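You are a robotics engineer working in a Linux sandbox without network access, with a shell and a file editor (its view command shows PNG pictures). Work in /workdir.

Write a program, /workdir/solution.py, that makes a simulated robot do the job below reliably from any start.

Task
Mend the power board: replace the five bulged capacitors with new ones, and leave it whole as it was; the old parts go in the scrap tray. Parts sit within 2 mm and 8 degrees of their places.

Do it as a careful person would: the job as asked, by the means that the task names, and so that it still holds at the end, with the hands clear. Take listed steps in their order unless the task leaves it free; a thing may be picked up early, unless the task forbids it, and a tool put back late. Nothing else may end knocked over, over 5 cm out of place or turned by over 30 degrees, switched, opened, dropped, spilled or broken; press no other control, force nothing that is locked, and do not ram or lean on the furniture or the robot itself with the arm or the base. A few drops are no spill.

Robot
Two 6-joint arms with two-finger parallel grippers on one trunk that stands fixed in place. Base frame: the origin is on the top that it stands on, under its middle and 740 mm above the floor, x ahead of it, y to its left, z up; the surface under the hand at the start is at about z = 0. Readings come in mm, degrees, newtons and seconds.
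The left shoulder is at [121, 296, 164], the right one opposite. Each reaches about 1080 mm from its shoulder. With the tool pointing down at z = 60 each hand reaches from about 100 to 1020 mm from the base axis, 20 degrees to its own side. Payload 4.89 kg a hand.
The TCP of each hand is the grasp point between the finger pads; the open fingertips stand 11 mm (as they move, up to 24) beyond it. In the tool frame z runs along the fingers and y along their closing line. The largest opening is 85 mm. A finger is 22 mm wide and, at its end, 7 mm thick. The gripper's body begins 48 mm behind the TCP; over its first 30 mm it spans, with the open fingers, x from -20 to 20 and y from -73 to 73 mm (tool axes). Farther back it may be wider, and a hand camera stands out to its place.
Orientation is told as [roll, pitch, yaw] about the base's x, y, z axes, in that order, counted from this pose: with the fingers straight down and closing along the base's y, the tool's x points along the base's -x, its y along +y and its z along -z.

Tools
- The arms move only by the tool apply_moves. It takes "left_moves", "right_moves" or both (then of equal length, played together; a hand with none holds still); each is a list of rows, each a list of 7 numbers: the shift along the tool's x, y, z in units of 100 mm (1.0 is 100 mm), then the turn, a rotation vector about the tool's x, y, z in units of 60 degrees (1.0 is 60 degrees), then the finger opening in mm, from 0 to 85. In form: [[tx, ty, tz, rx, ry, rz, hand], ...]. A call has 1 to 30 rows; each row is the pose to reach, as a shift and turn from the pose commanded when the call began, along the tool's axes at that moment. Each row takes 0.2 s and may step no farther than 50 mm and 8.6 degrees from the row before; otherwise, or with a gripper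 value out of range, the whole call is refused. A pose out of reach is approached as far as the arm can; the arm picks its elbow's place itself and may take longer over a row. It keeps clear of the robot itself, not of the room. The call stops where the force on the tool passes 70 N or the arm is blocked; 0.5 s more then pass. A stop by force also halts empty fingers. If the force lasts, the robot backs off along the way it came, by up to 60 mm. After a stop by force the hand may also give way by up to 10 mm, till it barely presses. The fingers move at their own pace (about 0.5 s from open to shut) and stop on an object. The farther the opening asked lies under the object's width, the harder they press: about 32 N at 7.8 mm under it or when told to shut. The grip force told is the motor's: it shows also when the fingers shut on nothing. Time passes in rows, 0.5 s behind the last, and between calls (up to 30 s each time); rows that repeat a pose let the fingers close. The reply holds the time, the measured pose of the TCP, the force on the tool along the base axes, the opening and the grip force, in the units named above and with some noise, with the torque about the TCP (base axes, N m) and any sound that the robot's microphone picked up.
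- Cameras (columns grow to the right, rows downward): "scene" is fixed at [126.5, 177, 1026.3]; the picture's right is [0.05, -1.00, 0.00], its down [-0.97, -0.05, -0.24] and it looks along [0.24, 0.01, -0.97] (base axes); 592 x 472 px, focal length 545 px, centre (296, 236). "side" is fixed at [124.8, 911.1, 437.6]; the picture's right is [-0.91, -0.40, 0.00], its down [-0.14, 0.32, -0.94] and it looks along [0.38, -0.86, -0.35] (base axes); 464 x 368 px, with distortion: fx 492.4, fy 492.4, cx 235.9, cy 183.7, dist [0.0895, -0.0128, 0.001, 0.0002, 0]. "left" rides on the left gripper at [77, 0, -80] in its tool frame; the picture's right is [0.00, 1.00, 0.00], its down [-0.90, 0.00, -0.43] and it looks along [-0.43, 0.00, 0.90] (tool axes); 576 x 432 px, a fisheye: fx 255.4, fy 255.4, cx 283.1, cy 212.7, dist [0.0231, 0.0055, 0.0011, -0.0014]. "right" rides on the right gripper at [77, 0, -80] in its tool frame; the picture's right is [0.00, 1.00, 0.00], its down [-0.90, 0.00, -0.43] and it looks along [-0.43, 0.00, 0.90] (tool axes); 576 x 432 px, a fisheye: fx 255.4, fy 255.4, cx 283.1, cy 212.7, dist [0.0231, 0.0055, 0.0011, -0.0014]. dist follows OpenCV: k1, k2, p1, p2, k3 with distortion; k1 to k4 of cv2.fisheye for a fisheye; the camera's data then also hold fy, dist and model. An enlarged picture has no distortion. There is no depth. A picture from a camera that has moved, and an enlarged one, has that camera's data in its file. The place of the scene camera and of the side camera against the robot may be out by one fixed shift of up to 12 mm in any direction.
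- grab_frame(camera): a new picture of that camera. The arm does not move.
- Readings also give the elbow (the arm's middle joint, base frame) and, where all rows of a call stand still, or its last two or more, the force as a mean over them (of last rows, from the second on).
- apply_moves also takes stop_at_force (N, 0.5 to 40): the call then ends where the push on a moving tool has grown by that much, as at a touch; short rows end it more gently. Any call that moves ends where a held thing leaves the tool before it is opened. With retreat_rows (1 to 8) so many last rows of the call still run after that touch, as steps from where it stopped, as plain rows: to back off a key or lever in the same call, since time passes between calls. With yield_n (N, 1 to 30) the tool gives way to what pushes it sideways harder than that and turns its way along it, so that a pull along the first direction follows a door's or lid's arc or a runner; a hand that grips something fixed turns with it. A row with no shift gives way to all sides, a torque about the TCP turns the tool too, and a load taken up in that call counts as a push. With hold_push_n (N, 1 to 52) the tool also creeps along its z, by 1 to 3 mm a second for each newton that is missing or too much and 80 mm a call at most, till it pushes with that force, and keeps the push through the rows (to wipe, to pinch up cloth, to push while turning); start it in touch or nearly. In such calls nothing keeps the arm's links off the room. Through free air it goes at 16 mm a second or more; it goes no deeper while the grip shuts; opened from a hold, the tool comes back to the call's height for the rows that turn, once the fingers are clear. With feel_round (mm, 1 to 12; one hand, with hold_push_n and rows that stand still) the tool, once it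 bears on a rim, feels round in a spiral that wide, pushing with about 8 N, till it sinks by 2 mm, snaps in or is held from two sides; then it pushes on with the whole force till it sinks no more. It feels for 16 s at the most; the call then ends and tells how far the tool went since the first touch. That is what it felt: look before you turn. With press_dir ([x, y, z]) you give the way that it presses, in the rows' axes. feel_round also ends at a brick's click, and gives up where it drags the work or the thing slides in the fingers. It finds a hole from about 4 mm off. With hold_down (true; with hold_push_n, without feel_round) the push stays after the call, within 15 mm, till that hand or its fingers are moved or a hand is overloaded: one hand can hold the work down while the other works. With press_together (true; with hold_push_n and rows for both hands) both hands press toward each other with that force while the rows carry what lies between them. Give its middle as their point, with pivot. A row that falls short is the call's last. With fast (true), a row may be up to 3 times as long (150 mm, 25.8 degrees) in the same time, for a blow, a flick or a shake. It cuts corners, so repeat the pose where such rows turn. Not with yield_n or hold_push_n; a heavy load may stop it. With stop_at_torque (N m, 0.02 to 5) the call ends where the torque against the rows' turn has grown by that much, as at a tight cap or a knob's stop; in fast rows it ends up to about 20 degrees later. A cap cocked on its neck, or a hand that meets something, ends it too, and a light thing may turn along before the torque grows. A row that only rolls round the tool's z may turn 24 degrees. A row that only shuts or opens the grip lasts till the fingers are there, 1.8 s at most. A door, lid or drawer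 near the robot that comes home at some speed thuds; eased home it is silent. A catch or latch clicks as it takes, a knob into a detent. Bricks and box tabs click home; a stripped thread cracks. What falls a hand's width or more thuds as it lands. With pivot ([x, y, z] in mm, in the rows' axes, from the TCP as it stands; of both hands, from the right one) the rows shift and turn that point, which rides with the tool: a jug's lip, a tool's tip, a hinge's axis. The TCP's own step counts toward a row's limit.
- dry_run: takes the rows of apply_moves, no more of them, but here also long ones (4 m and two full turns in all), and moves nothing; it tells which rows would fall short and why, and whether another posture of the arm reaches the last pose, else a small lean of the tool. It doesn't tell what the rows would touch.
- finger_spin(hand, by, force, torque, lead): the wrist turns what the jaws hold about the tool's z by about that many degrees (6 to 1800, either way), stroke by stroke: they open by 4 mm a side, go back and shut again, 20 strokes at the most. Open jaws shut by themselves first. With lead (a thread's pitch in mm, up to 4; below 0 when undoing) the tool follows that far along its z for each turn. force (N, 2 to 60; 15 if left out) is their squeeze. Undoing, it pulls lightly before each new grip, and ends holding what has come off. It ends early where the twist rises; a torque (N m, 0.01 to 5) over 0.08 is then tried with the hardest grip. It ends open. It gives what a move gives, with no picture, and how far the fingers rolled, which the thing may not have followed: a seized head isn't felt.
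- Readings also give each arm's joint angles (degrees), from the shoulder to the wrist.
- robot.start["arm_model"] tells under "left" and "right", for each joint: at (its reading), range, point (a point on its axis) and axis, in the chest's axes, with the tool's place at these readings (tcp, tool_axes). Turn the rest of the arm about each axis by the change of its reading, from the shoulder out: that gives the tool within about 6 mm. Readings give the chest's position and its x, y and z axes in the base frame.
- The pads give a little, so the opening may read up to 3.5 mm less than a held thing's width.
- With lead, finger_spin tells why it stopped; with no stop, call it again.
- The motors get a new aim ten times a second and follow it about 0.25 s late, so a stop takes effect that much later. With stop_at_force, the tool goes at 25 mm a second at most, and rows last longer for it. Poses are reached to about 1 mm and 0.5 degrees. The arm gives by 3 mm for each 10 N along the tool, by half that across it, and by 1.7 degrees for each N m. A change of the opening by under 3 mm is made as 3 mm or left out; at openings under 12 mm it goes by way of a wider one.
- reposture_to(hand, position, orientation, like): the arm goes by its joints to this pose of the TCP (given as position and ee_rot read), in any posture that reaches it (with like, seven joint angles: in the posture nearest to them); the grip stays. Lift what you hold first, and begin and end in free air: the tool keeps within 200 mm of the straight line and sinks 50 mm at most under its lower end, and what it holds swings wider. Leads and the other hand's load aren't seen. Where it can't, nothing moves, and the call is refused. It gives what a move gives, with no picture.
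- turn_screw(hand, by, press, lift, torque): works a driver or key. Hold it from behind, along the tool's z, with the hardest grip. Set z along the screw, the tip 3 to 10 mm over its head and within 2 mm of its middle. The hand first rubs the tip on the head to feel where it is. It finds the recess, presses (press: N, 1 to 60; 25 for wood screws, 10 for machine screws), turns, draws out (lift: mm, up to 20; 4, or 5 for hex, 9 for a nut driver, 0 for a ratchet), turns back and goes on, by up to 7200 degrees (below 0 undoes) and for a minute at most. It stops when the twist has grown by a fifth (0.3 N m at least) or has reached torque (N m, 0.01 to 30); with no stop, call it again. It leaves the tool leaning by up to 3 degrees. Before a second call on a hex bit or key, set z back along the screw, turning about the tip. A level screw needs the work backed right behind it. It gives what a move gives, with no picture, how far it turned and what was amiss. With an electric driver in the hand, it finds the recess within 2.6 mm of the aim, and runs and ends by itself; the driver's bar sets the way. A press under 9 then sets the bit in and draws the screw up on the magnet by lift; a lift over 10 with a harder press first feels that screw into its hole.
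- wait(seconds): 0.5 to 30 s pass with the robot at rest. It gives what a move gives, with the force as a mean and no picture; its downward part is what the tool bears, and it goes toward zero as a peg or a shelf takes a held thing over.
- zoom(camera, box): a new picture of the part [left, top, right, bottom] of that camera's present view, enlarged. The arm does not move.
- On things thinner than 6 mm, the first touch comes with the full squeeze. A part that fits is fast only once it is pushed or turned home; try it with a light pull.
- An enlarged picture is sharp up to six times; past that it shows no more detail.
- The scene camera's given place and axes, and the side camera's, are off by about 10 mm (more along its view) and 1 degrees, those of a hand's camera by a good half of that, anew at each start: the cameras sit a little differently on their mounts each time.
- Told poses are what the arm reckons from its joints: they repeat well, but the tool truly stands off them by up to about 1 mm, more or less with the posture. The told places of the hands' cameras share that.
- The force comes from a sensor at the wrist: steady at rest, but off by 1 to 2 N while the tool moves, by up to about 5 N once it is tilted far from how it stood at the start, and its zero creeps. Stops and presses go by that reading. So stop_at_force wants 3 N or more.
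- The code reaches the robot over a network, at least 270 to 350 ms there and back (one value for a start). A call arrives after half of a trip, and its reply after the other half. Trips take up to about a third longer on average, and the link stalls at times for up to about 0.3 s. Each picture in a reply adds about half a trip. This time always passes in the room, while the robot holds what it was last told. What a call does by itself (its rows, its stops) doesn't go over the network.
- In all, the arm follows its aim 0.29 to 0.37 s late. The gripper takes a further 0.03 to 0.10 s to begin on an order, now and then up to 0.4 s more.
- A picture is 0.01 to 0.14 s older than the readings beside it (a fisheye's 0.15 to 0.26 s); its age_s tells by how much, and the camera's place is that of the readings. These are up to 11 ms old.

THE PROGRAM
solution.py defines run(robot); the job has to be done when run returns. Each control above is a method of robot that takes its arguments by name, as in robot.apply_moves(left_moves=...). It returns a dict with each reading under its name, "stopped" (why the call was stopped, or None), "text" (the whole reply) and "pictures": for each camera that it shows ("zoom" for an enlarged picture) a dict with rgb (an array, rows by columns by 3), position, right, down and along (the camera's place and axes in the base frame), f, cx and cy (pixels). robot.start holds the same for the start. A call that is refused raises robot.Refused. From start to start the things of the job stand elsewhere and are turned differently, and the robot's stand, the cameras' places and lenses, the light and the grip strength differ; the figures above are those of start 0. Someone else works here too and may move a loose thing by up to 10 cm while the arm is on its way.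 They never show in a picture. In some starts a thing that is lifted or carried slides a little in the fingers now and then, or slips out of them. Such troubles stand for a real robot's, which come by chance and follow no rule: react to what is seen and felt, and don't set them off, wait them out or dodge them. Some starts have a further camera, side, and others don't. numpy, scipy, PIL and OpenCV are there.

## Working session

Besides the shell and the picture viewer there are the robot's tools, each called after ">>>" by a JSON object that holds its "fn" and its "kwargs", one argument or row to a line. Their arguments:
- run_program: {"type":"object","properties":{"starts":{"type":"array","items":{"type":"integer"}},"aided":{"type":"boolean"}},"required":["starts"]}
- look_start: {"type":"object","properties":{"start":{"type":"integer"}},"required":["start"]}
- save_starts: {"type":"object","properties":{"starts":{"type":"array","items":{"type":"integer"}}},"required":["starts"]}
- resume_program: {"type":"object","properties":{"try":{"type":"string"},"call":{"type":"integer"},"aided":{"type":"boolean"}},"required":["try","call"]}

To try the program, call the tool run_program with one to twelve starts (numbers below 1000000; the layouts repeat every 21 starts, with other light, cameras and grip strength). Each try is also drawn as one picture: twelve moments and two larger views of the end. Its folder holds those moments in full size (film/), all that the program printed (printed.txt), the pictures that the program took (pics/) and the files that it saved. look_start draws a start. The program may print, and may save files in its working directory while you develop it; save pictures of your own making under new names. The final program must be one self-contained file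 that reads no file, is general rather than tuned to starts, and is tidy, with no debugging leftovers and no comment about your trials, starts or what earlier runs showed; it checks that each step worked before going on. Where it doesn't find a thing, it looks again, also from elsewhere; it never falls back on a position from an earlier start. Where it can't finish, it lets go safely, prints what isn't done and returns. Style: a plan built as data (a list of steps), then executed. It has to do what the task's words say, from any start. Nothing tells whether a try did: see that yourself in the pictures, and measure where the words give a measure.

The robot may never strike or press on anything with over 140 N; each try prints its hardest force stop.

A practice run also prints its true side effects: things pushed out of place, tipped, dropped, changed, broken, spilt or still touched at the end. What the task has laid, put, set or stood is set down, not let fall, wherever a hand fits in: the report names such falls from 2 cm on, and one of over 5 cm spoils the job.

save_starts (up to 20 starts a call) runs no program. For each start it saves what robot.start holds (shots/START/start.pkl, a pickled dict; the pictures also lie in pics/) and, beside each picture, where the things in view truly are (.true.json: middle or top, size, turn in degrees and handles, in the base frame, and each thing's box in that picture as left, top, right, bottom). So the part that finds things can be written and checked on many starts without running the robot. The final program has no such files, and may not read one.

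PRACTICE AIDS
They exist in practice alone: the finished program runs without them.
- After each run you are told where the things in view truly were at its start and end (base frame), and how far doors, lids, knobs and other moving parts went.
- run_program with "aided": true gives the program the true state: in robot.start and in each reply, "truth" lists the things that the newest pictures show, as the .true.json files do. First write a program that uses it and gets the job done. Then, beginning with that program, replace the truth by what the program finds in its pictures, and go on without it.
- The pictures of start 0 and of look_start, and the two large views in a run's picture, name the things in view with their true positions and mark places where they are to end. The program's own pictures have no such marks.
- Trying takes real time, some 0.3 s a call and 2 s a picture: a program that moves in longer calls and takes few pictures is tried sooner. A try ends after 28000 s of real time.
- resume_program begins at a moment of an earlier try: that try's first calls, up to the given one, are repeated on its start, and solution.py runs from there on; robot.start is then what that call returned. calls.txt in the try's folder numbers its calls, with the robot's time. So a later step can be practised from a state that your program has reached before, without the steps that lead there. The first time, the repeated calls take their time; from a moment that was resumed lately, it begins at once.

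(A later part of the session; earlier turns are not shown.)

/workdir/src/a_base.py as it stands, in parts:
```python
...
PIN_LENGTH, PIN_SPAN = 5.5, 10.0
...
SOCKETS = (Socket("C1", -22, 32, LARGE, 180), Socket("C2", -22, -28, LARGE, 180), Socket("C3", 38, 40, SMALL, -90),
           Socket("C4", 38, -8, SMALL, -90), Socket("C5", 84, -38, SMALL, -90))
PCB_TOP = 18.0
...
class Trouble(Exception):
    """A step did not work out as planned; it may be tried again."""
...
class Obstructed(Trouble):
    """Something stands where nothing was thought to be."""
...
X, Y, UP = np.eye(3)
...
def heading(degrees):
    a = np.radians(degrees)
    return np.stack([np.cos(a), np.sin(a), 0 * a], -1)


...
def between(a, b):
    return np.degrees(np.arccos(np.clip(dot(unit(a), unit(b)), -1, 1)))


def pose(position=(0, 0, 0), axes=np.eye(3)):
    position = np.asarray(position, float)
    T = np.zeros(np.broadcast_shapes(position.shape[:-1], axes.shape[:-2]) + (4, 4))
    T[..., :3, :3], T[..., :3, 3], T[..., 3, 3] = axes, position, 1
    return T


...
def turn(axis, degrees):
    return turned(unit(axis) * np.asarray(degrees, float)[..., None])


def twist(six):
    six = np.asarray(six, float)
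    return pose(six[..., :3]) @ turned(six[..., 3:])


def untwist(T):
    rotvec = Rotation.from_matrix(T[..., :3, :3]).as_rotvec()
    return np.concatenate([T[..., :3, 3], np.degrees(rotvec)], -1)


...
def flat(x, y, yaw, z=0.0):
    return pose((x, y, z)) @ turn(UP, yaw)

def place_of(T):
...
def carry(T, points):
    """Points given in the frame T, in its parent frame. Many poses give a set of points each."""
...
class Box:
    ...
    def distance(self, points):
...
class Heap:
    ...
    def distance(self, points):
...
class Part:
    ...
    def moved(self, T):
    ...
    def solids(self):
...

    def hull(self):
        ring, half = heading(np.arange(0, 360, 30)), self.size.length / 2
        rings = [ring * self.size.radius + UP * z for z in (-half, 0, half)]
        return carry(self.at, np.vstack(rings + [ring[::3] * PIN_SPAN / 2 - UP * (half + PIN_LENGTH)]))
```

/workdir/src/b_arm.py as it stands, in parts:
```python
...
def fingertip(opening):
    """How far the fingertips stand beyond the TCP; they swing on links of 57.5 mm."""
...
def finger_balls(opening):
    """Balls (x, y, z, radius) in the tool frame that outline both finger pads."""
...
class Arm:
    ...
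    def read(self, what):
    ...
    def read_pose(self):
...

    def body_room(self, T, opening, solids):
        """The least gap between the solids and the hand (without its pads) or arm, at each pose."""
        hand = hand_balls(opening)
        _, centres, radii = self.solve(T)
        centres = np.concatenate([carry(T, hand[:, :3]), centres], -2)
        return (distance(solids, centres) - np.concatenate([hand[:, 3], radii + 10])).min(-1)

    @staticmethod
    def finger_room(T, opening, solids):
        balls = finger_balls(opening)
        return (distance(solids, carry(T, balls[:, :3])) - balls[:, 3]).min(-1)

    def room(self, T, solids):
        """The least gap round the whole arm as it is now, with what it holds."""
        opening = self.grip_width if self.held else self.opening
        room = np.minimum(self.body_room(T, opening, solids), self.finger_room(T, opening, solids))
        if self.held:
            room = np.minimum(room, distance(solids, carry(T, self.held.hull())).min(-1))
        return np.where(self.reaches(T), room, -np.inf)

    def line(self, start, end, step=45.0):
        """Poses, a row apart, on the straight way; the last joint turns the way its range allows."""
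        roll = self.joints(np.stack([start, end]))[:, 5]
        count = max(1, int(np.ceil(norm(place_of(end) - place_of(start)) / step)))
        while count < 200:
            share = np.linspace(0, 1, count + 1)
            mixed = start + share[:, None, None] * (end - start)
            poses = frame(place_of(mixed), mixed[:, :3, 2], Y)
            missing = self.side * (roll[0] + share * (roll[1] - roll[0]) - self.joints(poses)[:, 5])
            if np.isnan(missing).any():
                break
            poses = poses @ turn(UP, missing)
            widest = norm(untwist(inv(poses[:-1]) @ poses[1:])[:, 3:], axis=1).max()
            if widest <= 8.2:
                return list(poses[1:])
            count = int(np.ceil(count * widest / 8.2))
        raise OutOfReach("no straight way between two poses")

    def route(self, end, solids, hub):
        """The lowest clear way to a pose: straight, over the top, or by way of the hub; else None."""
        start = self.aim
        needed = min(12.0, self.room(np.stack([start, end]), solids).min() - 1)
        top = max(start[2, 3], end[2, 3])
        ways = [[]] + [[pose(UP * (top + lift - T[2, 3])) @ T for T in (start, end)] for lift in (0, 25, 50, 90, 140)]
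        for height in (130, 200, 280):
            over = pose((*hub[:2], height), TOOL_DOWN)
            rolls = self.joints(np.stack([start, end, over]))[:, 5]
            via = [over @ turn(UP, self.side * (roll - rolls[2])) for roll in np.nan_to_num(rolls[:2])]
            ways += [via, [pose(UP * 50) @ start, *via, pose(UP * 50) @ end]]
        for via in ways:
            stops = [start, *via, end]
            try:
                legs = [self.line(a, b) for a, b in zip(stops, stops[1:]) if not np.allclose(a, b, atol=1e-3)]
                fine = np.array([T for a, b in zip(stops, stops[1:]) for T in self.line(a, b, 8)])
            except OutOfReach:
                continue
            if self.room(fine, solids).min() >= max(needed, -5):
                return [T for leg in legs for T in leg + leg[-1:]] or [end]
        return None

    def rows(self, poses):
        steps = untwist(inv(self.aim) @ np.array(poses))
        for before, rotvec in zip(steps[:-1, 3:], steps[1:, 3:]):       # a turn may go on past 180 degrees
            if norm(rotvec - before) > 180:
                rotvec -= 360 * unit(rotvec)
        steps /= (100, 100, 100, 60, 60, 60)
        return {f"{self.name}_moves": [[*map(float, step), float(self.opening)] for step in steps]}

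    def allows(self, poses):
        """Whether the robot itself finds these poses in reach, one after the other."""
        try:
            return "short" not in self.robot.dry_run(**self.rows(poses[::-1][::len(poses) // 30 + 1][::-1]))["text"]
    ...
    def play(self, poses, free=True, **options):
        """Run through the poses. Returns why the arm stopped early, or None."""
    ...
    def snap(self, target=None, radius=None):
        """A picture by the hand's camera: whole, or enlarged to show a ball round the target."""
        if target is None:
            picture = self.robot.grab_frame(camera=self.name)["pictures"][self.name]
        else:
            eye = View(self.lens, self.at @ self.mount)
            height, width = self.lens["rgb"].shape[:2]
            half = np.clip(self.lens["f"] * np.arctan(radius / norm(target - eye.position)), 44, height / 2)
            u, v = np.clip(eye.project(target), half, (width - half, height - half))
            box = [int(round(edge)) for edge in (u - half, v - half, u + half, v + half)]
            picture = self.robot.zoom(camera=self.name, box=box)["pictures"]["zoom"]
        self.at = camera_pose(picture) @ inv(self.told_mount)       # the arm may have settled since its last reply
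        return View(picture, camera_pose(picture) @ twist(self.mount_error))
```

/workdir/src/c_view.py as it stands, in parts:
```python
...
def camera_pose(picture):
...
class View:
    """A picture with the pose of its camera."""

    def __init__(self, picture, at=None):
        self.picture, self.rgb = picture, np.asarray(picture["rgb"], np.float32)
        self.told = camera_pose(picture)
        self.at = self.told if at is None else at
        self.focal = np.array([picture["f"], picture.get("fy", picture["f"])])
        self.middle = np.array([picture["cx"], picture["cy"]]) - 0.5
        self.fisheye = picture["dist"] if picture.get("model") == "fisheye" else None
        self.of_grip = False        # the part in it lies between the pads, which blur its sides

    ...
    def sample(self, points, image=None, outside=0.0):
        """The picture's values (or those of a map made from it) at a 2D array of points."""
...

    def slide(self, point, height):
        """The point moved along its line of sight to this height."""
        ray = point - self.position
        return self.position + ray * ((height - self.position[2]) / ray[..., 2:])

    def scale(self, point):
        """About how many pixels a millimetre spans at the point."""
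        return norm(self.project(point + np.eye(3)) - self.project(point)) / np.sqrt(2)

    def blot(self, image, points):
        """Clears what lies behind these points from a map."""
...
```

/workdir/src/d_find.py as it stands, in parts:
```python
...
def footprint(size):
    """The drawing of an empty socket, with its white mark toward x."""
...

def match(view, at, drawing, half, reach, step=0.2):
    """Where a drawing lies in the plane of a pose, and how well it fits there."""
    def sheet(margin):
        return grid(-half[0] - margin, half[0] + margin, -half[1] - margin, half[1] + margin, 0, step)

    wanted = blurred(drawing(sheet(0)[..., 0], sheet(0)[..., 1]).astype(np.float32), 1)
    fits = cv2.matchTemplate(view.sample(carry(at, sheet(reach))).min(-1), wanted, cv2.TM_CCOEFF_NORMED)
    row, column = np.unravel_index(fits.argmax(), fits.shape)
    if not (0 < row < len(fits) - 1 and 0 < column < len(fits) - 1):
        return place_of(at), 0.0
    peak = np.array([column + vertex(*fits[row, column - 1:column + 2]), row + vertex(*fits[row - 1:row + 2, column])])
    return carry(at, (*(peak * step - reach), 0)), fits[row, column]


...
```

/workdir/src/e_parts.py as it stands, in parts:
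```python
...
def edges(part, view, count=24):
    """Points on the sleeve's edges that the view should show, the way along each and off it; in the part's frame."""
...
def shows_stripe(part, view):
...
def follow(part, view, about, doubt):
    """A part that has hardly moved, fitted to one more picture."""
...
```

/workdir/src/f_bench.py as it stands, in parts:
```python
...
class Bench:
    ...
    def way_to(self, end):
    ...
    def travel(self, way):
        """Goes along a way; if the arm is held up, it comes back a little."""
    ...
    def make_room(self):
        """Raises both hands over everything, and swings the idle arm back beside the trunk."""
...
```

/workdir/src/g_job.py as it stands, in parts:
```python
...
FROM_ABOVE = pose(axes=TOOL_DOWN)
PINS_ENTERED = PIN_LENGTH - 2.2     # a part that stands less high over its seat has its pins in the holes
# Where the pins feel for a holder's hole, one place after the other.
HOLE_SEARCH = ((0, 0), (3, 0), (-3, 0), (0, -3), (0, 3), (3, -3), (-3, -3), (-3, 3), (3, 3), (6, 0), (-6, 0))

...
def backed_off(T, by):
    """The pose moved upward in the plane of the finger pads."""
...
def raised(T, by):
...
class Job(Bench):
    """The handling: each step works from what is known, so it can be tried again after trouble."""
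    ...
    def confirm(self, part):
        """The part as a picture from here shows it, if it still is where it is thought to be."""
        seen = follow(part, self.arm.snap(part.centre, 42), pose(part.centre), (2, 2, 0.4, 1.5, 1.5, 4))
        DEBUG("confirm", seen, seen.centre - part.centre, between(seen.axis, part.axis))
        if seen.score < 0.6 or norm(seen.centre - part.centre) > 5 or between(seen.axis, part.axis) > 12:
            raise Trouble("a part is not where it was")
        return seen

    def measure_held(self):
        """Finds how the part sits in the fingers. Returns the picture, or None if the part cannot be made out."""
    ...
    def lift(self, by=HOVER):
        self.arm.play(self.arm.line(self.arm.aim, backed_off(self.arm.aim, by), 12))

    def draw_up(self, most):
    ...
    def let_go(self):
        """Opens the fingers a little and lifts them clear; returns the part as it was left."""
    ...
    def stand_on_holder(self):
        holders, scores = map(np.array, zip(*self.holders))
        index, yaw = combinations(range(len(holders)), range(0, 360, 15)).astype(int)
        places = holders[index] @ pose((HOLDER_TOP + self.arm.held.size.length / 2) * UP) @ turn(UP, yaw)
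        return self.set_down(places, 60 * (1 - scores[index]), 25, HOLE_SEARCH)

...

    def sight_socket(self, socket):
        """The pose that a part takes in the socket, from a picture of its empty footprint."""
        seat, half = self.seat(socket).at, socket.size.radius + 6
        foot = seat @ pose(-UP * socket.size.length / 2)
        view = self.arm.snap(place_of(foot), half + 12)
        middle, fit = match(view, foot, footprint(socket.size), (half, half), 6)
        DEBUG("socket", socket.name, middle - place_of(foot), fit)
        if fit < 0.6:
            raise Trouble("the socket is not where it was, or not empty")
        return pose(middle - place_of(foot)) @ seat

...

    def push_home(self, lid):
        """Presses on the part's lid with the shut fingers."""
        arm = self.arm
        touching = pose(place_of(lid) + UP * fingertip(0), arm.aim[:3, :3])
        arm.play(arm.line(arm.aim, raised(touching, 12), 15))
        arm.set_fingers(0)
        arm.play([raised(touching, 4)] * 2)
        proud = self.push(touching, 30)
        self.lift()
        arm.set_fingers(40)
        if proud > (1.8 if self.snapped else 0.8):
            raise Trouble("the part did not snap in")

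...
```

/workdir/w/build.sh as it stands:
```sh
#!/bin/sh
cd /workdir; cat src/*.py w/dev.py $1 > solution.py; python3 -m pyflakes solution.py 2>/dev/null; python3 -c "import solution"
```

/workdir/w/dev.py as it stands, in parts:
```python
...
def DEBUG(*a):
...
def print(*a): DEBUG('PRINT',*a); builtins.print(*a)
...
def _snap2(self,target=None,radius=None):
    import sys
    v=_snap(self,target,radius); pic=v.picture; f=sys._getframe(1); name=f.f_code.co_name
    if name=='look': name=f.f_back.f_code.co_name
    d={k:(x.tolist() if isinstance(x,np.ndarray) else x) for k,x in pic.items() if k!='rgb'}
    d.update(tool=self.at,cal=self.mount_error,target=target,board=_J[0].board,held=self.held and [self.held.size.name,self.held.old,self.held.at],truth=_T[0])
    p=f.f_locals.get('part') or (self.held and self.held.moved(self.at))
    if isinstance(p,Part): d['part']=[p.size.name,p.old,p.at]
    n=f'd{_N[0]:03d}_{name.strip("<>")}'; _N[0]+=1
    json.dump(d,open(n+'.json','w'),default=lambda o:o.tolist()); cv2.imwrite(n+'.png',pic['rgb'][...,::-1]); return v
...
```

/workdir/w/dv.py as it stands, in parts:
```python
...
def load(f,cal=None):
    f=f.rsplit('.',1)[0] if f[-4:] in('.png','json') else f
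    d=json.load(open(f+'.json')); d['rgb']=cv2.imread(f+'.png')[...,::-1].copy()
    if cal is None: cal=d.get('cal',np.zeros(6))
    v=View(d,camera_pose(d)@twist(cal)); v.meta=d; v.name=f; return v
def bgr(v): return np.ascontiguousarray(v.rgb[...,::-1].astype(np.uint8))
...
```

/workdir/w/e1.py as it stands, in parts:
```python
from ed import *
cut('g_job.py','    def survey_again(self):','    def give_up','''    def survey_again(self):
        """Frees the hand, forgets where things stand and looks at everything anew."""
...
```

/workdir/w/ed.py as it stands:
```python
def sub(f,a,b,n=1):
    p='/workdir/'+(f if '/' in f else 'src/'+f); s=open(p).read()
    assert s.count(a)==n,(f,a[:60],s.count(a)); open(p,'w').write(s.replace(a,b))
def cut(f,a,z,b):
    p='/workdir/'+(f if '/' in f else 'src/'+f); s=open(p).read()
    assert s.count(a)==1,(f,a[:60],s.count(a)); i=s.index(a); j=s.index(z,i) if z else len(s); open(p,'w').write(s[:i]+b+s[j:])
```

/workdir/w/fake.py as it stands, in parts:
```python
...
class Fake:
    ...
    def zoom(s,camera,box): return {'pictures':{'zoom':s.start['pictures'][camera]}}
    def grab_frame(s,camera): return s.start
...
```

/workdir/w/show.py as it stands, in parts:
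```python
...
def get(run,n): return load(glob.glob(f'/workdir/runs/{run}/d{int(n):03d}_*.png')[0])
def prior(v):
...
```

View /workdir/w/t.png

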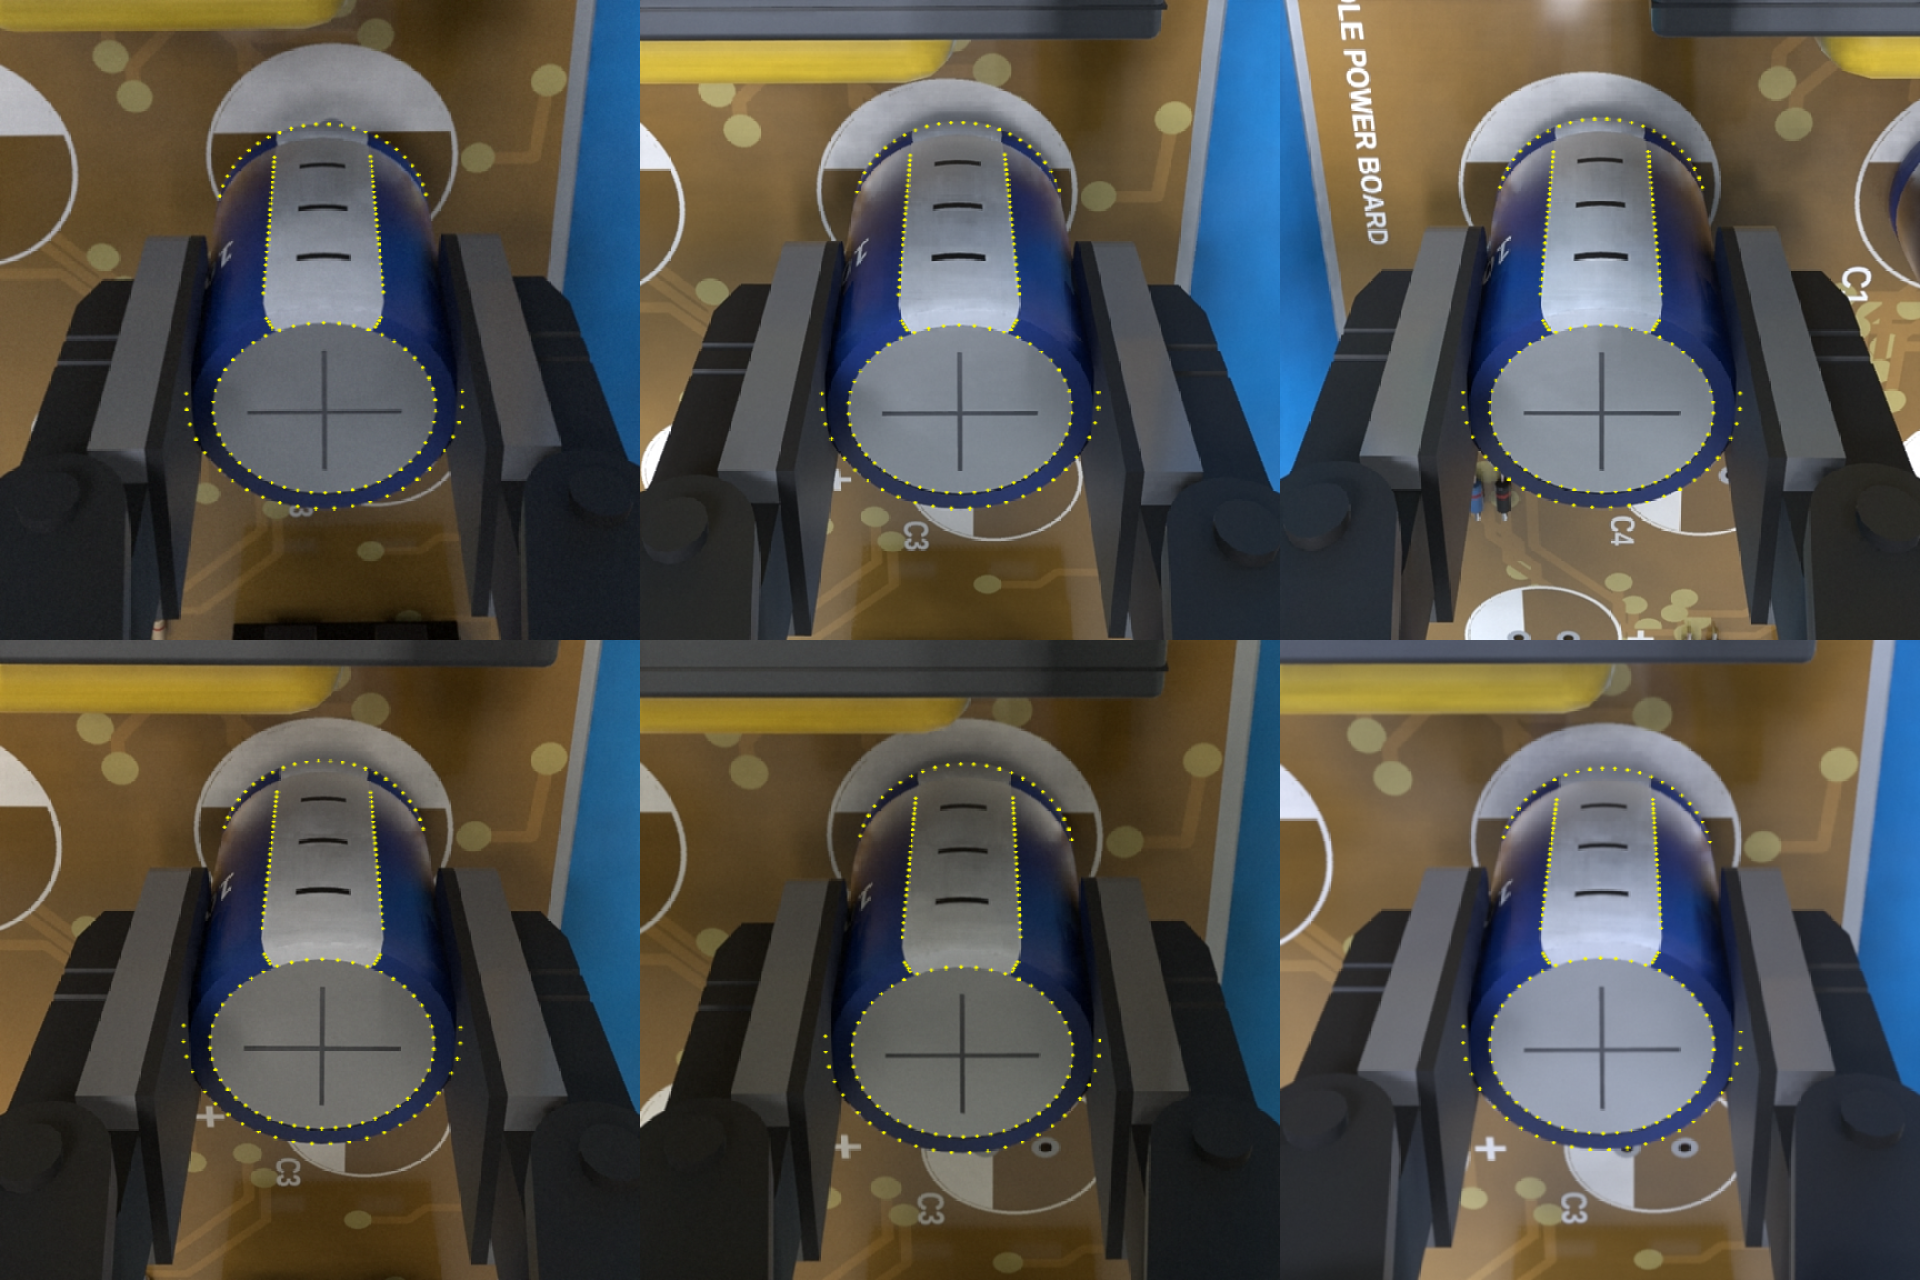

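```bash
cd /workdir/w && cat > t3.py <<'EOF'
from show import *
import re
for run in sys.argv[1:]:
    print('==',run)
    sock=None
    for l in open(f'/workdir/runs/{run}/log.txt'):
        m=re.match(r'\[.* p(\d+)\] (\w+) (.*)',l)
        if not m: continue
        n,k,rest=int(m[1]),m[2],m[3]
        if k=='socket':
            sock=[s for s in SOCKETS if s.name==rest[:2]][0]; v=get(run,n); B=np.array(v.meta['board'])
            a=np.array(re.search(r'\[(.*?)\]',rest)[1].split(),float)
            seat=pose(a)@B@flat(sock.x,sock.y,sock.stripe,PCB_TOP+sock.size.length/2); print(sock.name)
        if k=='hover': print('   by readings',rest)
        if k=='held' and sock:
            v=get(run,n); p=prior(v); print('   by picture ',untwist(inv(seat)@p.at))
        if k=='press': print('   ',rest[:90]); sock=None if rest.startswith('30') else sock
EOF
python3 t3.py 029_start24 029_start35 | grep -v "30 {}"; cat /workdir/runs/029_start24/d054_measure_held.json | cut -c1-700
```

```text
== 029_start24
C1
   by picture  [ 1.23 -1.92 72.31 -0.06  0.03  0.17]
   by readings [-0.08 -0.15 15.71  0.21 -0.03  0.19]
   by picture  [ 0.88 -1.68 15.7   0.09 -0.16  0.19]
   by readings [ 0.16 -0.23  7.94  0.29 -0.06  0.1 ]
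    19 {} [-0.09  0.25 -4.74  0.39  0.06 -0.11]  [-4.1, -4.4, 18.4] []
   by picture  [ 1.01 -1.88  4.83  0.22 -0.19  0.11]
   by readings [-0.35 -0.34  6.76 -0.14  0.04  0.16]
    19 {'feel_round': 3} [-1.64 -1.51  1.24 -0.45  0.06  0.14] heard: snap [-1.3, -1.0, 1.4] [
C2
   by picture  [ 0.29 -1.72 72.14 -0.08  0.01  0.32]
   by readings [-0.24 -0.38 16.36  0.08 -0.11  0.08]
   by picture  [ 0.97 -1.8  15.91  0.2  -0.22  0.08]
   by readings [-0.16 -0.55  8.44  0.05 -0.03 -0.25]
    19 {} [-0.38  0.94 -4.85  0.15  0.04  0.25]  [-2.5, -4.4, 18.6] []
   by picture  [ 0.53 -1.91  4.63 -0.18 -0.19 -0.27]
   by readings [0.28 0.69 6.9  0.26 0.07 0.12]
    19 {'feel_round': 3} [-0.99  1.32  0.6   3.76  0.24  0.18] heard: snap [-0.9, 0.1, 1.1] ['
C3
   by picture  [ 0.25  0.15 64.59  0.08  0.07 -0.21]
   by picture  [208.74 -35.7   -0.16 -72.7  -52.43  -9.  ]
   by picture  [  62.88 -211.78   16.29    0.08    0.36   30.51]
C3
   by picture  [-0.44  0.05 63.37  0.01 -0.07  0.08]
   by readings [-0.59 -0.14 15.85  0.2  -0.02  0.09]
   by picture  [-0.42 -0.52 15.9   0.22 -0.06  0.13]
   by readings [-0.09 -0.06  7.79 -0.16 -0.09 -0.02]
    19 {} [-0.92 -0.11  1.01 -0.16 -0.11  0.02] heard: snap [-2.0, -2.5, 18.1] []
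C4
   by picture  [-0.77 -0.46 64.02  0.33 -0.14  0.04]
   by readings [ 0.22 -0.   16.43  0.08  0.07 -0.21]
   by picture  [-0.01 -0.84 16.12  0.07  0.09 -0.19]
   by readings [ 0.19 -0.34  8.3   0.23  0.2  -0.25]
    19 {} [-0.44 -0.34  1.    0.22 -0.08  0.15] heard: snap [-3.3, -6.0, 17.6] []
C5
   by picture  [ 0.21  0.29 63.78  0.11  0.2   0.01]
   by readings [-0.08  0.17 16.36 -0.17  0.26 -0.17]
   by picture  [-0.35 -0.02 16.31 -0.14  0.22 -0.13]
   by readings [ 0.19  0.34  8.38  0.04 -0.1  -0.23]
    19 {} [-0.53  0.07  0.72  0.04  0.1   0.13] heard: snap [-0.7, -2.4, 17.5] []
== 029_start35
C1
   by picture  [ 0.87  0.27 72.38 -0.12  0.09  0.17]
   by readings [-0.15 -0.34 16.46 -0.27 -0.09  0.04]
   by picture  [ 0.77 -0.67 16.81 -0.19 -0.03  0.1 ]
   by readings [-0.06 -0.14  7.86  0.2  -0.11  0.07]
    19 {} [-0.42  0.71 -3.67  0.3   0.11 -0.07]  [-2.9, -3.8, 18.5] []
   by picture  [ 0.82 -0.47  4.17  0.09 -0.1   0.08]
   by readings [0.4  0.87 7.11 0.23 0.16 0.03]
    19 {'feel_round': 3} [-1.44  0.83  1.39  0.33 -0.16  0.17] heard: snap [0.2, -0.9, 2.3] ['
C2
   by picture  [ 0.37  0.53 71.89  0.03 -0.12  0.04]
   by readings [-0.03 -0.09 15.39 -0.27 -0.35 -0.14]
   by picture  [ 1.08 -0.24 15.95 -0.18 -0.25 -0.08]
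   by readings [-0.   -0.12  7.7   0.11 -0.31 -0.03]
    19 {} [-0.16  0.46 -3.61  0.21  0.21  0.03]  [-2.8, -4.2, 19.0] []
   by picture  [ 0.93 -0.23  4.15  0.21 -0.25  0.02]
   by readings [ 0.85 -0.09  7.68  0.11  0.05 -0.07]
    19 {'feel_round': 3} [-1.14  0.32  1.52 -0.19 -0.25  0.17] heard: snap [-0.4, 0.1, 3.7] ['
C3
   by picture  [ 0.92  0.34 64.22  0.15 -0.19  0.28]
   by readings [-0.28  0.37 16.05  0.16  0.1  -0.08]
   by picture  [-0.14 -0.16 16.48  0.17  0.09 -0.04]
   by readings [-0.1   0.34  7.79  0.18  0.   -0.12]
    19 {} [-0.84  0.18 -3.08  0.26 -0.07  0.01]  [-3.8, -3.5, 19.6] []
C4
   by picture  [ 0.29  0.69 64.46  0.03  0.09 -0.04]
   by readings [-0.11  0.07 16.09 -0.01 -0.03 -0.31]
   by picture  [-0.48  0.03 16.45 -0.04 -0.01 -0.26]
   by readings [-0.28 -0.04  8.46 -0.04  0.08 -0.26]
    19 {} [-0.46  0.22  1.34 -0.04 -0.18  0.16] heard: snap [-0.4, -3.3, 16.7] []
C5
   by picture  [ 0.13  0.73 64.6   0.09 -0.07 -0.18]
   by readings [ 0.23 -0.04 16.71  0.03 -0.23 -0.08]
   by picture  [-0.04 -0.08 17.27  0.01 -0.21 -0.05]
   by readings [ 0.3  -0.05  8.46 -0.04 -0.31 -0.03]
    19 {} [-0.6   0.02  1.24  0.06  0.21  0.03] heard: snap [-3.9, -3.3, 18.7] []
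{"position": [385.2, 85.4, 157.2], "right": [1.0, -0.0048, -0.0012], "down": [-0.0038, -0.9014, 0.433], "along": [-0.0031, -0.433, -0.9014], "f": 827.6, "cx": 274.6, "cy": 78.8, "age_s": 0.23, "tool": [[0.005275566296322507, 0.999984972667064, -0.0014909192814814391, 385.17992499722266], [0.9999853502682854, -0.0052773628091364174, -0.0012036156344097414, 9.302305809016474], [-0.0012114656692444202, -0.0014845476858393349, -0.9999981642328654, 77.39147579481372], [0.0, 0.0, 0.0, 1.0]], "cal": [-0.2924940767644103, -1.9002268123002144, 9.61091216196713, 0.13195711145304834, -0.7354206945538535, 0.1609134210823616], "target": [383.06929634126374, 7.97445197738313, 53.67908484773042], "board": 
```

```bash
cd /workdir && cat > w/x.py <<'EOF'

def run(robot):
    job=Job(robot); arm=job.arm; job.make_room()
    DEBUG('mount',untwist(arm.told_mount))
    first=True
    for p,yaw,lean in [((350,0,250),0,0),((350,0,250),-90,0),((350,0,250),90,0),((350,0,250),0,30),((350,0,250),0,-30),((350,0,150),0,0),((350,0,150),-90,0),((300,300,150),0,0),((300,300,150),-90,0),((300,300,150),90,0),((330,-250,150),0,0),((330,-250,150),-90,0)]:
        T=flat(p[0],p[1],yaw,p[2])@turn(Y,lean)@FROM_ABOVE
        way=job.way_to(T)
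        if not way: continue
        job.travel(way); a=arm.at
        z=robot.zoom(camera='right',box=[200,150,300,250]); g=robot.grab_frame(camera='right')
        if first: DEBUG(list(z),z['text'],list(g),g['text'],list(arm.reply)); first=False
        arm.reply=robot.wait(seconds=0.5); b=arm.read_pose()
        Z=camera_pose(z['pictures']['zoom']); G=camera_pose(g['pictures']['right'])
        DEBUG(p,yaw,lean,'settle',untwist(inv(a)@b),'cam-nominal(base)',place_of(G)-carry(b,(77,0,-80)),place_of(Z-G),'rot',untwist(inv(b@arm.told_mount)@G)[3:])
EOF
sh w/build.sh w/x.py
```

```text
(no output)
```

>>> {"fn": "run_program", "kwargs": {
  "starts": [24,35],
  "aided": true
}}

```text
start 24: the program ran to its end; ended at 75 s after 44 calls; force stops 0; side effects: none; picture: runs/030_start24/film.png
truly, at the start (base frame, mm): new capacitor middle [513.0, -23.0, 15.0], turned 0.0 degrees; new capacitor middle [288.0, 202.0, 22.0], turned -7.0 degrees; new capacitor middle [259.0, 121.0, 15.0], turned 142.0 degrees; new capacitor middle [238.0, 243.0, 15.0], turned 101.0 degrees; new capacitor middle [295.0, 282.0, 15.0], turned -4.0 degrees; bulged capacitor middle [382.0, 8.0, 35.0], turned -90.0 degrees; bulged capacitor middle [322.0, 8.0, 35.0], turned -90.0 degrees; bulged capacitor middle [390.0, -52.0, 30.0], turned -90.0 degrees; bulged capacitor middle [342.0, -52.0, 30.0], turned -90.0 degrees; bulged capacitor middle [312.0, -98.0, 30.0], turned -90.0 degrees; scrap top [350.0, -236.0, 8.0], turned -90.0 degrees; recap leaflet middle [625.0, -28.0, 133.0], turned -89.0 degrees; scrap tray middle [350.0, -236.0, 17.0], turned -90.0 degrees; power board middle [350.0, -14.0, 37.0], turned -90.0 degrees; recap kit mat middle [350.0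, -14.0, 6.0], turned -90.0 degrees
truly, at the end (base frame, mm): new capacitor middle [513.0, -23.0, 15.0], turned 0.0 degrees; new capacitor middle [288.0, 202.0, 22.0], turned -7.0 degrees; new capacitor middle [259.0, 121.0, 15.0], turned 142.0 degrees; new capacitor middle [238.0, 243.0, 15.0], turned 101.0 degrees; new capacitor middle [295.0, 282.0, 15.0], turned -4.0 degrees; bulged capacitor middle [382.0, 8.0, 35.0], turned -90.0 degrees; bulged capacitor middle [322.0, 8.0, 35.0], turned -90.0 degrees; bulged capacitor middle [390.0, -52.0, 30.0], turned -90.0 degrees; bulged capacitor middle [342.0, -52.0, 30.0], turned -90.0 degrees; bulged capacitor middle [312.0, -98.0, 30.0], turned -90.0 degrees; scrap top [350.0, -236.0, 8.0], turned -90.0 degrees; microfibre cloth middle [335.0, 462.0, 15.0], its own corners [[419.0, 430.0, 9.0], [357.0, 485.0, 1.0], [215.0, 510.0, 1.0], [357.0, 359.0, 1.0]], 26% lying open; power board middle [350.0, -14.0, 37.0], turned -90.0 degrees; recap kit mat middle [350.0, -14.0, 6.0], turned -90.0 degrees

start 35: the program ran to its end; ended at 72 s after 44 calls; force stops 0; side effects: none; picture: runs/030_start35/film.png
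truly, at the start (base frame, mm): new capacitor middle [374.0, 193.0, 19.0], turned -63.0 degrees; new capacitor middle [314.0, 330.0, 15.0], turned 179.0 degrees; new capacitor middle [516.0, 252.0, 11.0], turned -86.0 degrees; new capacitor middle [284.0, 328.0, 11.0], turned -179.0 degrees; new capacitor middle [246.0, 214.0, 15.0], turned 91.0 degrees; bulged capacitor middle [382.0, 8.0, 35.0], turned -90.0 degrees; bulged capacitor middle [322.0, 8.0, 35.0], turned -90.0 degrees; bulged capacitor middle [390.0, -52.0, 30.0], turned -90.0 degrees; bulged capacitor middle [342.0, -52.0, 30.0], turned -90.0 degrees; bulged capacitor middle [312.0, -98.0, 30.0], turned -90.0 degrees; scrap top [350.0, -236.0, 8.0], turned -90.0 degrees; recap leaflet middle [634.0, -19.0, 133.0], turned -90.0 degrees; power board middle [350.0, -14.0, 37.0], turned -90.0 degrees; scrap tray middle [350.0, -236.0, 17.0], turned -90.0 degrees; recap kit mat middle [350.0, -14.0, 6.0], turned -90.0 degrees; microfibre cloth middle [335.0, 462.0, 15.0], its own corners [[419.0, 430.0, 9.0], [357.0, 485.0, 1.0], [215.0, 510.0, 1.0], [357.0, 359.0, 1.0]], 26% lying open
truly, at the end (base frame, mm): new capacitor middle [374.0, 193.0, 19.0], turned -63.0 degrees; new capacitor middle [314.0, 330.0, 15.0], turned 179.0 degrees; new capacitor middle [516.0, 252.0, 11.0], turned -86.0 degrees; new capacitor middle [284.0, 328.0, 11.0], turned -179.0 degrees; new capacitor middle [246.0, 214.0, 15.0], turned 91.0 degrees; bulged capacitor middle [382.0, 8.0, 35.0], turned -90.0 degrees; bulged capacitor middle [322.0, 8.0, 35.0], turned -90.0 degrees; bulged capacitor middle [390.0, -52.0, 30.0], turned -90.0 degrees; bulged capacitor middle [342.0, -52.0, 30.0], turned -90.0 degrees;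 bulged capacitor middle [312.0, -98.0, 30.0], turned -90.0 degrees; scrap top [350.0, -236.0, 8.0], turned -90.0 degrees; microfibre cloth middle [335.0, 462.0, 15.0], its own corners [[419.0, 430.0, 9.0], [357.0, 485.0, 1.0], [215.0, 510.0, 1.0], [357.0, 359.0, 1.0]], 26% lying open; power board middle [350.0, -14.0, 37.0], turned -90.0 degrees; recap kit mat middle [350.0, -14.0, 6.0], turned -90.0 degrees
```

```bash
cd /workdir && cat runs/030_start*/log.txt | cut -c1-900
```

```text
[    1 c0 p-1] mount [ 76.    -0.5  -79.9  -20.08 -20.05  88.34]
[   14 c0 p-1] ['stopped', 'text', '5.49 times; it has an f, cx and cy of its own', 'truth', 'pictures'] 5.49 times; it has an f, cx and cy of its own ['stopped', 'text', 'taken', 'truth', 'pictures'] taken ['stopped', 'text', 'clock', 'left_position', 'left_ee_rot', 'left_force', 'left_mean force', 'left_torque', 'left_gripper_width', 'left_gripper_force', 'left_joint angles', 'left_elbow', 'right_position', 'right_ee_rot', 'right_force', 'right_mean force', 'right_torque', 'right_gripper_width', 'right_gripper_force', 'right_joint angles', 'right_elbow', "right joints allow a turn about the tool's z of", 'chest position', 'chest axes', 'truth', 'pictures']
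[   16 c0 p-1] (350, 0, 250) 0 0 settle [-0.1 -0.1 -0.1  0.   0.  -0. ] cam-nominal(base) [ 1.16  0.01 -0.03] [0. 0. 0.] rot [ 0.03 -0.03 -0.05]
[   23 c0 p-1] (350, 0, 250) -90 0 settle [ 0.  0.  0. -0. -0.  0.] cam-nominal(base) [ 0.79 -0.26 -0.13] [0. 0. 0.] rot [ 0.12  0.12 -0.  ]
[   31 c0 p-1] (350, 0, 250) 90 0 settle [ 0.   0.   0.  -0.  -0.   0.1] cam-nominal(base) [ 1.12 -0.14 -0.13] [0. 0. 0.] rot [ 0.05 -0.1  -0.11]
[   37 c0 p-1] (350, 0, 250) 0 30 settle [ 0.   0.1  0.  -0.  -0.  -0. ] cam-nominal(base) [ 1.18 -0.02 -0.08] [0. 0. 0.] rot [ 0.07 -0.04 -0.05]
[   43 c0 p-1] (350, 0, 250) 0 -30 settle [ 0.05  0.    0.09  0.   -0.    0.  ] cam-nominal(base) [ 1.13 -0.31 -0.17] [0. 0. 0.] rot [-0.01 -0.   -0.02]
[   48 c0 p-1] (350, 0, 150) 0 0 settle [-0.   0.  -0.1  0.  -0.   0. ] cam-nominal(base) [ 1.04 -0.19 -0.27] [0. 0. 0.] rot [ 0.01 -0.   -0.03]
[   54 c0 p-1] (350, 0, 150) -90 0 settle [ 0.  0.  0.  0. -0. -0.] cam-nominal(base) [ 0.8  -0.14 -0.27] [0. 0. 0.] rot [ 0.09  0.11 -0.03]
[   60 c0 p-1] (300, 300, 150) 0 0 settle [-0.1 -0.1 -0.1  0.   0.  -0. ] cam-nominal(base) [ 0.9  -0.09 -0.1 ] [0. 0. 0.] rot [-0.02 -0.01  0.04]
[   66 c0 p-1] (300, 300, 150) -90 0 settle [ 0.   0.  -0.  -0.   0.  -0.1] cam-nominal(base) [ 0.93 -0.44 -0.27] [0. 0. 0.] rot [0.13 0.08 0.06]
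[   75 c0 p-1] (300, 300, 150) 90 0 settle [ 0.  0.  0.  0.  0. -0.] cam-nominal(base) [ 0.97 -0.    0.  ] [0. 0. 0.] rot [ 0.09 -0.12 -0.09]
[    1 c0 p-1] mount [ 76.4    0.4  -79.6  -19.95 -19.92  88.41]
[   13 c0 p-1] ['stopped', 'text', '5.49 times; it has an f, cx and cy of its own', 'truth', 'pictures'] 5.49 times; it has an f, cx and cy of its own ['stopped', 'text', 'taken', 'truth', 'pictures'] taken ['stopped', 'text', 'clock', 'left_position', 'left_ee_rot', 'left_force', 'left_mean force', 'left_torque', 'left_gripper_width', 'left_gripper_force', 'left_joint angles', 'left_elbow', 'right_position', 'right_ee_rot', 'right_force', 'right_mean force', 'right_torque', 'right_gripper_width', 'right_gripper_force', 'right_joint angles', 'right_elbow', "right joints allow a turn about the tool's z of", 'chest position', 'chest axes', 'truth', 'pictures']
[   16 c0 p-1] (350, 0, 250) 0 0 settle [ 0. -0.  0.  0. -0.  0.] cam-nominal(base) [ 0.56  0.71 -0.03] [0. 0. 0.] rot [ 0.03 -0.03 -0.08]
[   22 c0 p-1] (350, 0, 250) -90 0 settle [ 0.  0.  0. -0.  0. -0.] cam-nominal(base) [ 0.67  0.48 -0.17] [0.  0.  0.1] rot [-0.11 -0.14 -0.05]
[   30 c0 p-1] (350, 0, 250) 90 0 settle [-0.   0.  -0.1  0.   0.   0.1] cam-nominal(base) [ 0.67  0.5  -0.1 ] [0. 0. 0.] rot [-0.08  0.1  -0.02]
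[   36 c0 p-1] (350, 0, 250) 0 30 settle [ 0.    0.    0.    0.05 -0.   -0.09] cam-nominal(base) [ 0.7   0.65 -0.23] [0.1 0.  0. ] rot [ 0.03 -0.01  0.02]
[   41 c0 p-1] (350, 0, 250) 0 -30 settle [ 0.  0.  0.  0. -0. -0.] cam-nominal(base) [0.78 0.61 0.05] [0. 0. 0.] rot [ 0.03 -0.06 -0.03]
[   46 c0 p-1] (350, 0, 150) 0 0 settle [-0.  -0.1 -0.2  0.  -0.   0. ] cam-nominal(base) [ 0.52  0.66 -0.1 ] [ 0.  -0.1 -0.1] rot [ 0.    0.   -0.06]
[   51 c0 p-1] (350, 0, 150) -90 0 settle [ 0.  -0.   0.   0.  -0.  -0.1] cam-nominal(base) [ 0.86  0.4  -0.4 ] [0. 0. 0.] rot [-0.08 -0.13 -0.04]
[   57 c0 p-1] (300, 300, 150) 0 0 settle [-0.1 -0.1  0.  -0.   0.  -0. ] cam-nominal(base) [1.14 0.47 0.03] [ 0.   0.  -0.1] rot [-0.01  0.02  0.01]
[   63 c0 p-1] (300, 300, 150) -90 0 settle [ 0.1 -0.  -0.   0.   0.   0. ] cam-nominal(base) [ 0.96  0.16 -0.27] [0. 0. 0.] rot [-0.07 -0.04 -0.08]
[   71 c0 p-1] (300, 300, 150) 90 0 settle [-0.  0. -0.  0.  0.  0.] cam-nominal(base) [ 0.91  0.42 -0.17] [0. 0. 0.] rot [-0.08  0.08  0.01]
```

```bash
cd /workdir/w && grep -n "told\|camera_pose\|View(" ../src/*.py && cat > t.py <<'EOF'
from ed import *
sub('b_arm.py','''        self.at = camera_pose(picture) @ inv(self.told_mount)       # the arm may have settled since its last reply
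        return View(picture, camera_pose(picture) @ twist(self.mount_error))
''','''        return View(picture, self.at @ self.told_mount, self.mount_error)
''')
sub('b_arm.py','''"""A picture by the hand's camera: whole, or enlarged to show a ball round the target."""''',
'''"""A picture by the hand's camera: whole, or enlarged to show a ball round the target.

        Its pose is reckoned from the arm's readings, so that what is seen and what is commanded agree."""''')
sub('b_arm.py','View(self.lens, self.at @ self.mount)','View(self.lens, self.at @ self.told_mount, self.mount_error)')
sub('c_view.py','''    def __init__(self, picture, at=None):''','''    def __init__(self, picture, told, mount_error):''')
sub('c_view.py','''        self.told = camera_pose(picture)
        self.at = self.told if at is None else at
''','''        self.told, self.at = told, told @ twist(mount_error)
''')
cut('c_view.py','    def slide(self','    def scale','')
sub('d_find.py','''def match(view, at, drawing, half, reach, step=0.2):
    """Where a drawing lies in the plane of a pose, and how well it fits there."""''','''def match(view, at, drawing, half, reach, covers=(), step=0.2):
    """Where a drawing lies in the plane of a pose, and how well it fits there; the covers hide some of it."""''')
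sub('d_find.py','''    fits = cv2.matchTemplate(view.sample(carry(at, sheet(reach))).min(-1), wanted, cv2.TM_CCOEFF_NORMED)
''','''    clear = np.ones(view.rgb.shape[:2], np.uint8)
    for cover in covers:
        view.blot(clear, cover)
    fits = cv2.matchTemplate(view.sample(carry(at, sheet(reach))).min(-1), wanted, cv2.TM_CCOEFF_NORMED,
                             mask=view.sample(carry(at, sheet(0)), clear) if covers else None)
''')
sub('g_job.py','''PINS_ENTERED = PIN_LENGTH - 2.2     # a part that stands less high over its seat has its pins in the holes
# Where the pins feel for a holder's hole, one place after the other.
HOLE_SEARCH =''','''PINS_ENTERED = 2.0      # a part that stands less high over its seat has its pins well in the holes
# Where the pins try for a socket's holes, and for a holder's, one place after the other.
SOCKET_SEARCH = ((0, 0), (0, 0), (-1, 0), (1, 0), (0, 1), (0, -1), (-2, 0), (2, 0))
HOLDER_SEARCH =''')
sub('g_job.py','25, HOLE_SEARCH)','25, HOLDER_SEARCH)')
sub('g_job.py','''        self.arm.play(self.arm.line(self.arm.aim, backed_off(self.arm.aim, by), 12))
''','''        way = self.arm.line(self.arm.aim, backed_off(self.arm.aim, by), 12)
        self.arm.play(way + 2 * way[-1:])
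''')
cut('g_job.py','''        seen = follow(part, self.arm.snap(part.centre, 42)''','''            raise Trouble("a part is not''','''        view = self.arm.snap(part.centre, 42)
        seen = follow(part, view, pose(part.centre), (2, 2, 0.4, 1.5, 1.5, 4))
        sight_lines = np.linspace(carry(part.at, edges(part, view)[0]), view.position, 30)[1:]
        unhidden = np.mean(distance(self.solids(part), sight_lines).min(0) > 0)
        DEBUG("confirm", seen, seen.centre - part.centre, between(seen.axis, part.axis), unhidden)
        if seen.score < max(0.6 * unhidden, 0.3) or norm(seen.centre - part.centre) > 5 or between(seen.axis, part.axis) > 12:
''')
cut('g_job.py','    def sight_socket(self, socket):','    def push_home','''    @staticmethod
    def sight_socket(seat, view, reach, covers=()):
        """The part as it is to sit, moved to where the picture shows the footprint of its socket."""
        foot, half = seat.at @ pose(-UP * seat.size.length / 2), seat.size.radius + 6
        middle, fit = match(view, foot, footprint(seat.size), (half, half), reach, covers)
        DEBUG("socket", middle - place_of(foot), fit)
        if not fit > 0.6:
            raise Trouble("the socket is not where it was, or not empty")
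        return seat.moved(pose(middle - place_of(foot)))

    def line_up(self, seat, height, shift=(0, 0)):
        """Brings the held part in line with its seat, this high over it."""
        arm = self.arm
        hover = seat.at @ pose((*shift, height)) @ inv(arm.held.at)
        if arm.play(arm.line(arm.aim, hover, 5) + 2 * [hover], stop_at_force=6):
            raise Obstructed("something lies beside the socket")
        DEBUG("hover", shift, untwist(inv(seat.at) @ arm.at @ arm.held.at))

    def measure_stripe(self):
        """Finds how the part and its stripe sit in the fingers. Returns the picture and what covers the board in it."""
        arm, view = self.arm, self.measure_held()
        part = arm.held.moved(arm.at)
        if not (view and shows_stripe(part, view)):
            raise Trouble("the part and its stripe cannot be made out in the fingers")
        return view, (part.hull(2.5), carry(arm.at, finger_balls(arm.grip_width)[:, :3] * (1.2, 1.1, 1)))

    def press_in(self, socket):
        """Lines the part up with its footprint, pushes the pins into their holes and then presses on the lid."""
        arm, seat, self.snapped = self.arm, self.seat(socket), False
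        self.travel(self.way_to(raised(seat.at @ inv(arm.held.at), 2 * socket.size.radius + 42)))
        seat = self.sight_socket(seat, arm.snap(seat.centre - UP * socket.size.length / 2, socket.size.radius + 18), 6)
        self.measure_stripe()
        self.line_up(seat, PIN_LENGTH + 7)
        for shift in SOCKET_SEARCH:
            view, covers = self.measure_stripe()
            seat = self.sight_socket(seat, view, 3, covers)
            self.line_up(seat, PIN_LENGTH + 2, shift)
            if self.push(seat.at @ inv(arm.held.at), 21) < PINS_ENTERED or self.snapped:
                break
            self.lift(13)
        else:
            raise Trouble("the pins did not find their holes")
        part = self.let_go()
        if not self.snapped:
            self.confirm(part)
        self.push_home(seat.centre + UP * socket.size.length / 2)
        self.is_old[socket] = False

    def push(self, goal, force):
        """Pushes down with this force, and listens for the snap. Returns how far the hand stays above the goal."""
        arm = self.arm
        arm.play([arm.aim] * 14, hold_push_n=force, press_dir=(-arm.aim[2, :3]).tolist())
        self.snapped = (self.snapped or "snap" in arm.heard) and "pop" not in arm.heard
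        DEBUG("press", force, untwist(inv(goal) @ arm.at), arm.heard, arm.read("force"))
        return (arm.at - goal)[2, 3]

''')
sub('g_job.py','pose(place_of(lid) + UP * fingertip(0)','pose(lid + UP * fingertip(0)')
cut('a_base.py','    def hull(self):','''        return carry(self.at, np.vstack(rings''','''    def hull(self, margin=0.0):
        """Points that outline the part, the can widened by a margin."""
        ring, half = heading(np.arange(0, 360, 30)), self.size.length / 2
        rings = [ring * (self.size.radius + margin) + UP * z for z in (-half, 0, half)]
''')
sub('w/dv.py',"v=View(d,camera_pose(d)@twist(cal))","v=View(d,np.array(d['told']) if 'told' in d else camera_pose(d),cal)")
sub('w/dev.py',"d.update(tool=self.at,","d.update(told=v.told,tool=self.at,")
EOF
grep -n "\.slide(" ../src/*.py; python3 t.py && cd .. && sh w/build.sh
```

```text
../src/b_arm.py:55:        self.told_mount = inv(self.at) @ camera_pose(self.lens)
../src/b_arm.py:69:        return self.told_mount @ twist(self.mount_error)
../src/b_arm.py:213:            eye = View(self.lens, self.at @ self.mount)
../src/b_arm.py:219:        self.at = camera_pose(picture) @ inv(self.told_mount)       # the arm may have settled since its last reply
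../src/b_arm.py:220:        return View(picture, camera_pose(picture) @ twist(self.mount_error))
../src/c_view.py:17:def camera_pose(picture):
../src/c_view.py:27:        self.told = camera_pose(picture)
../src/c_view.py:28:        self.at = self.told if at is None else at
../src/d_find.py:116:        pixels = [view.project(carry(at, place), view.told @ error) - pixel for view, place, pixel in sightings]
../src/d_find.py:123:            view.at = view.told @ twist(mount_error + found[6:])
../src/f_bench.py:114:        view.at, facing.at = (wide.told @ twist(self.arm.mount_error) for wide in (view, facing))
```

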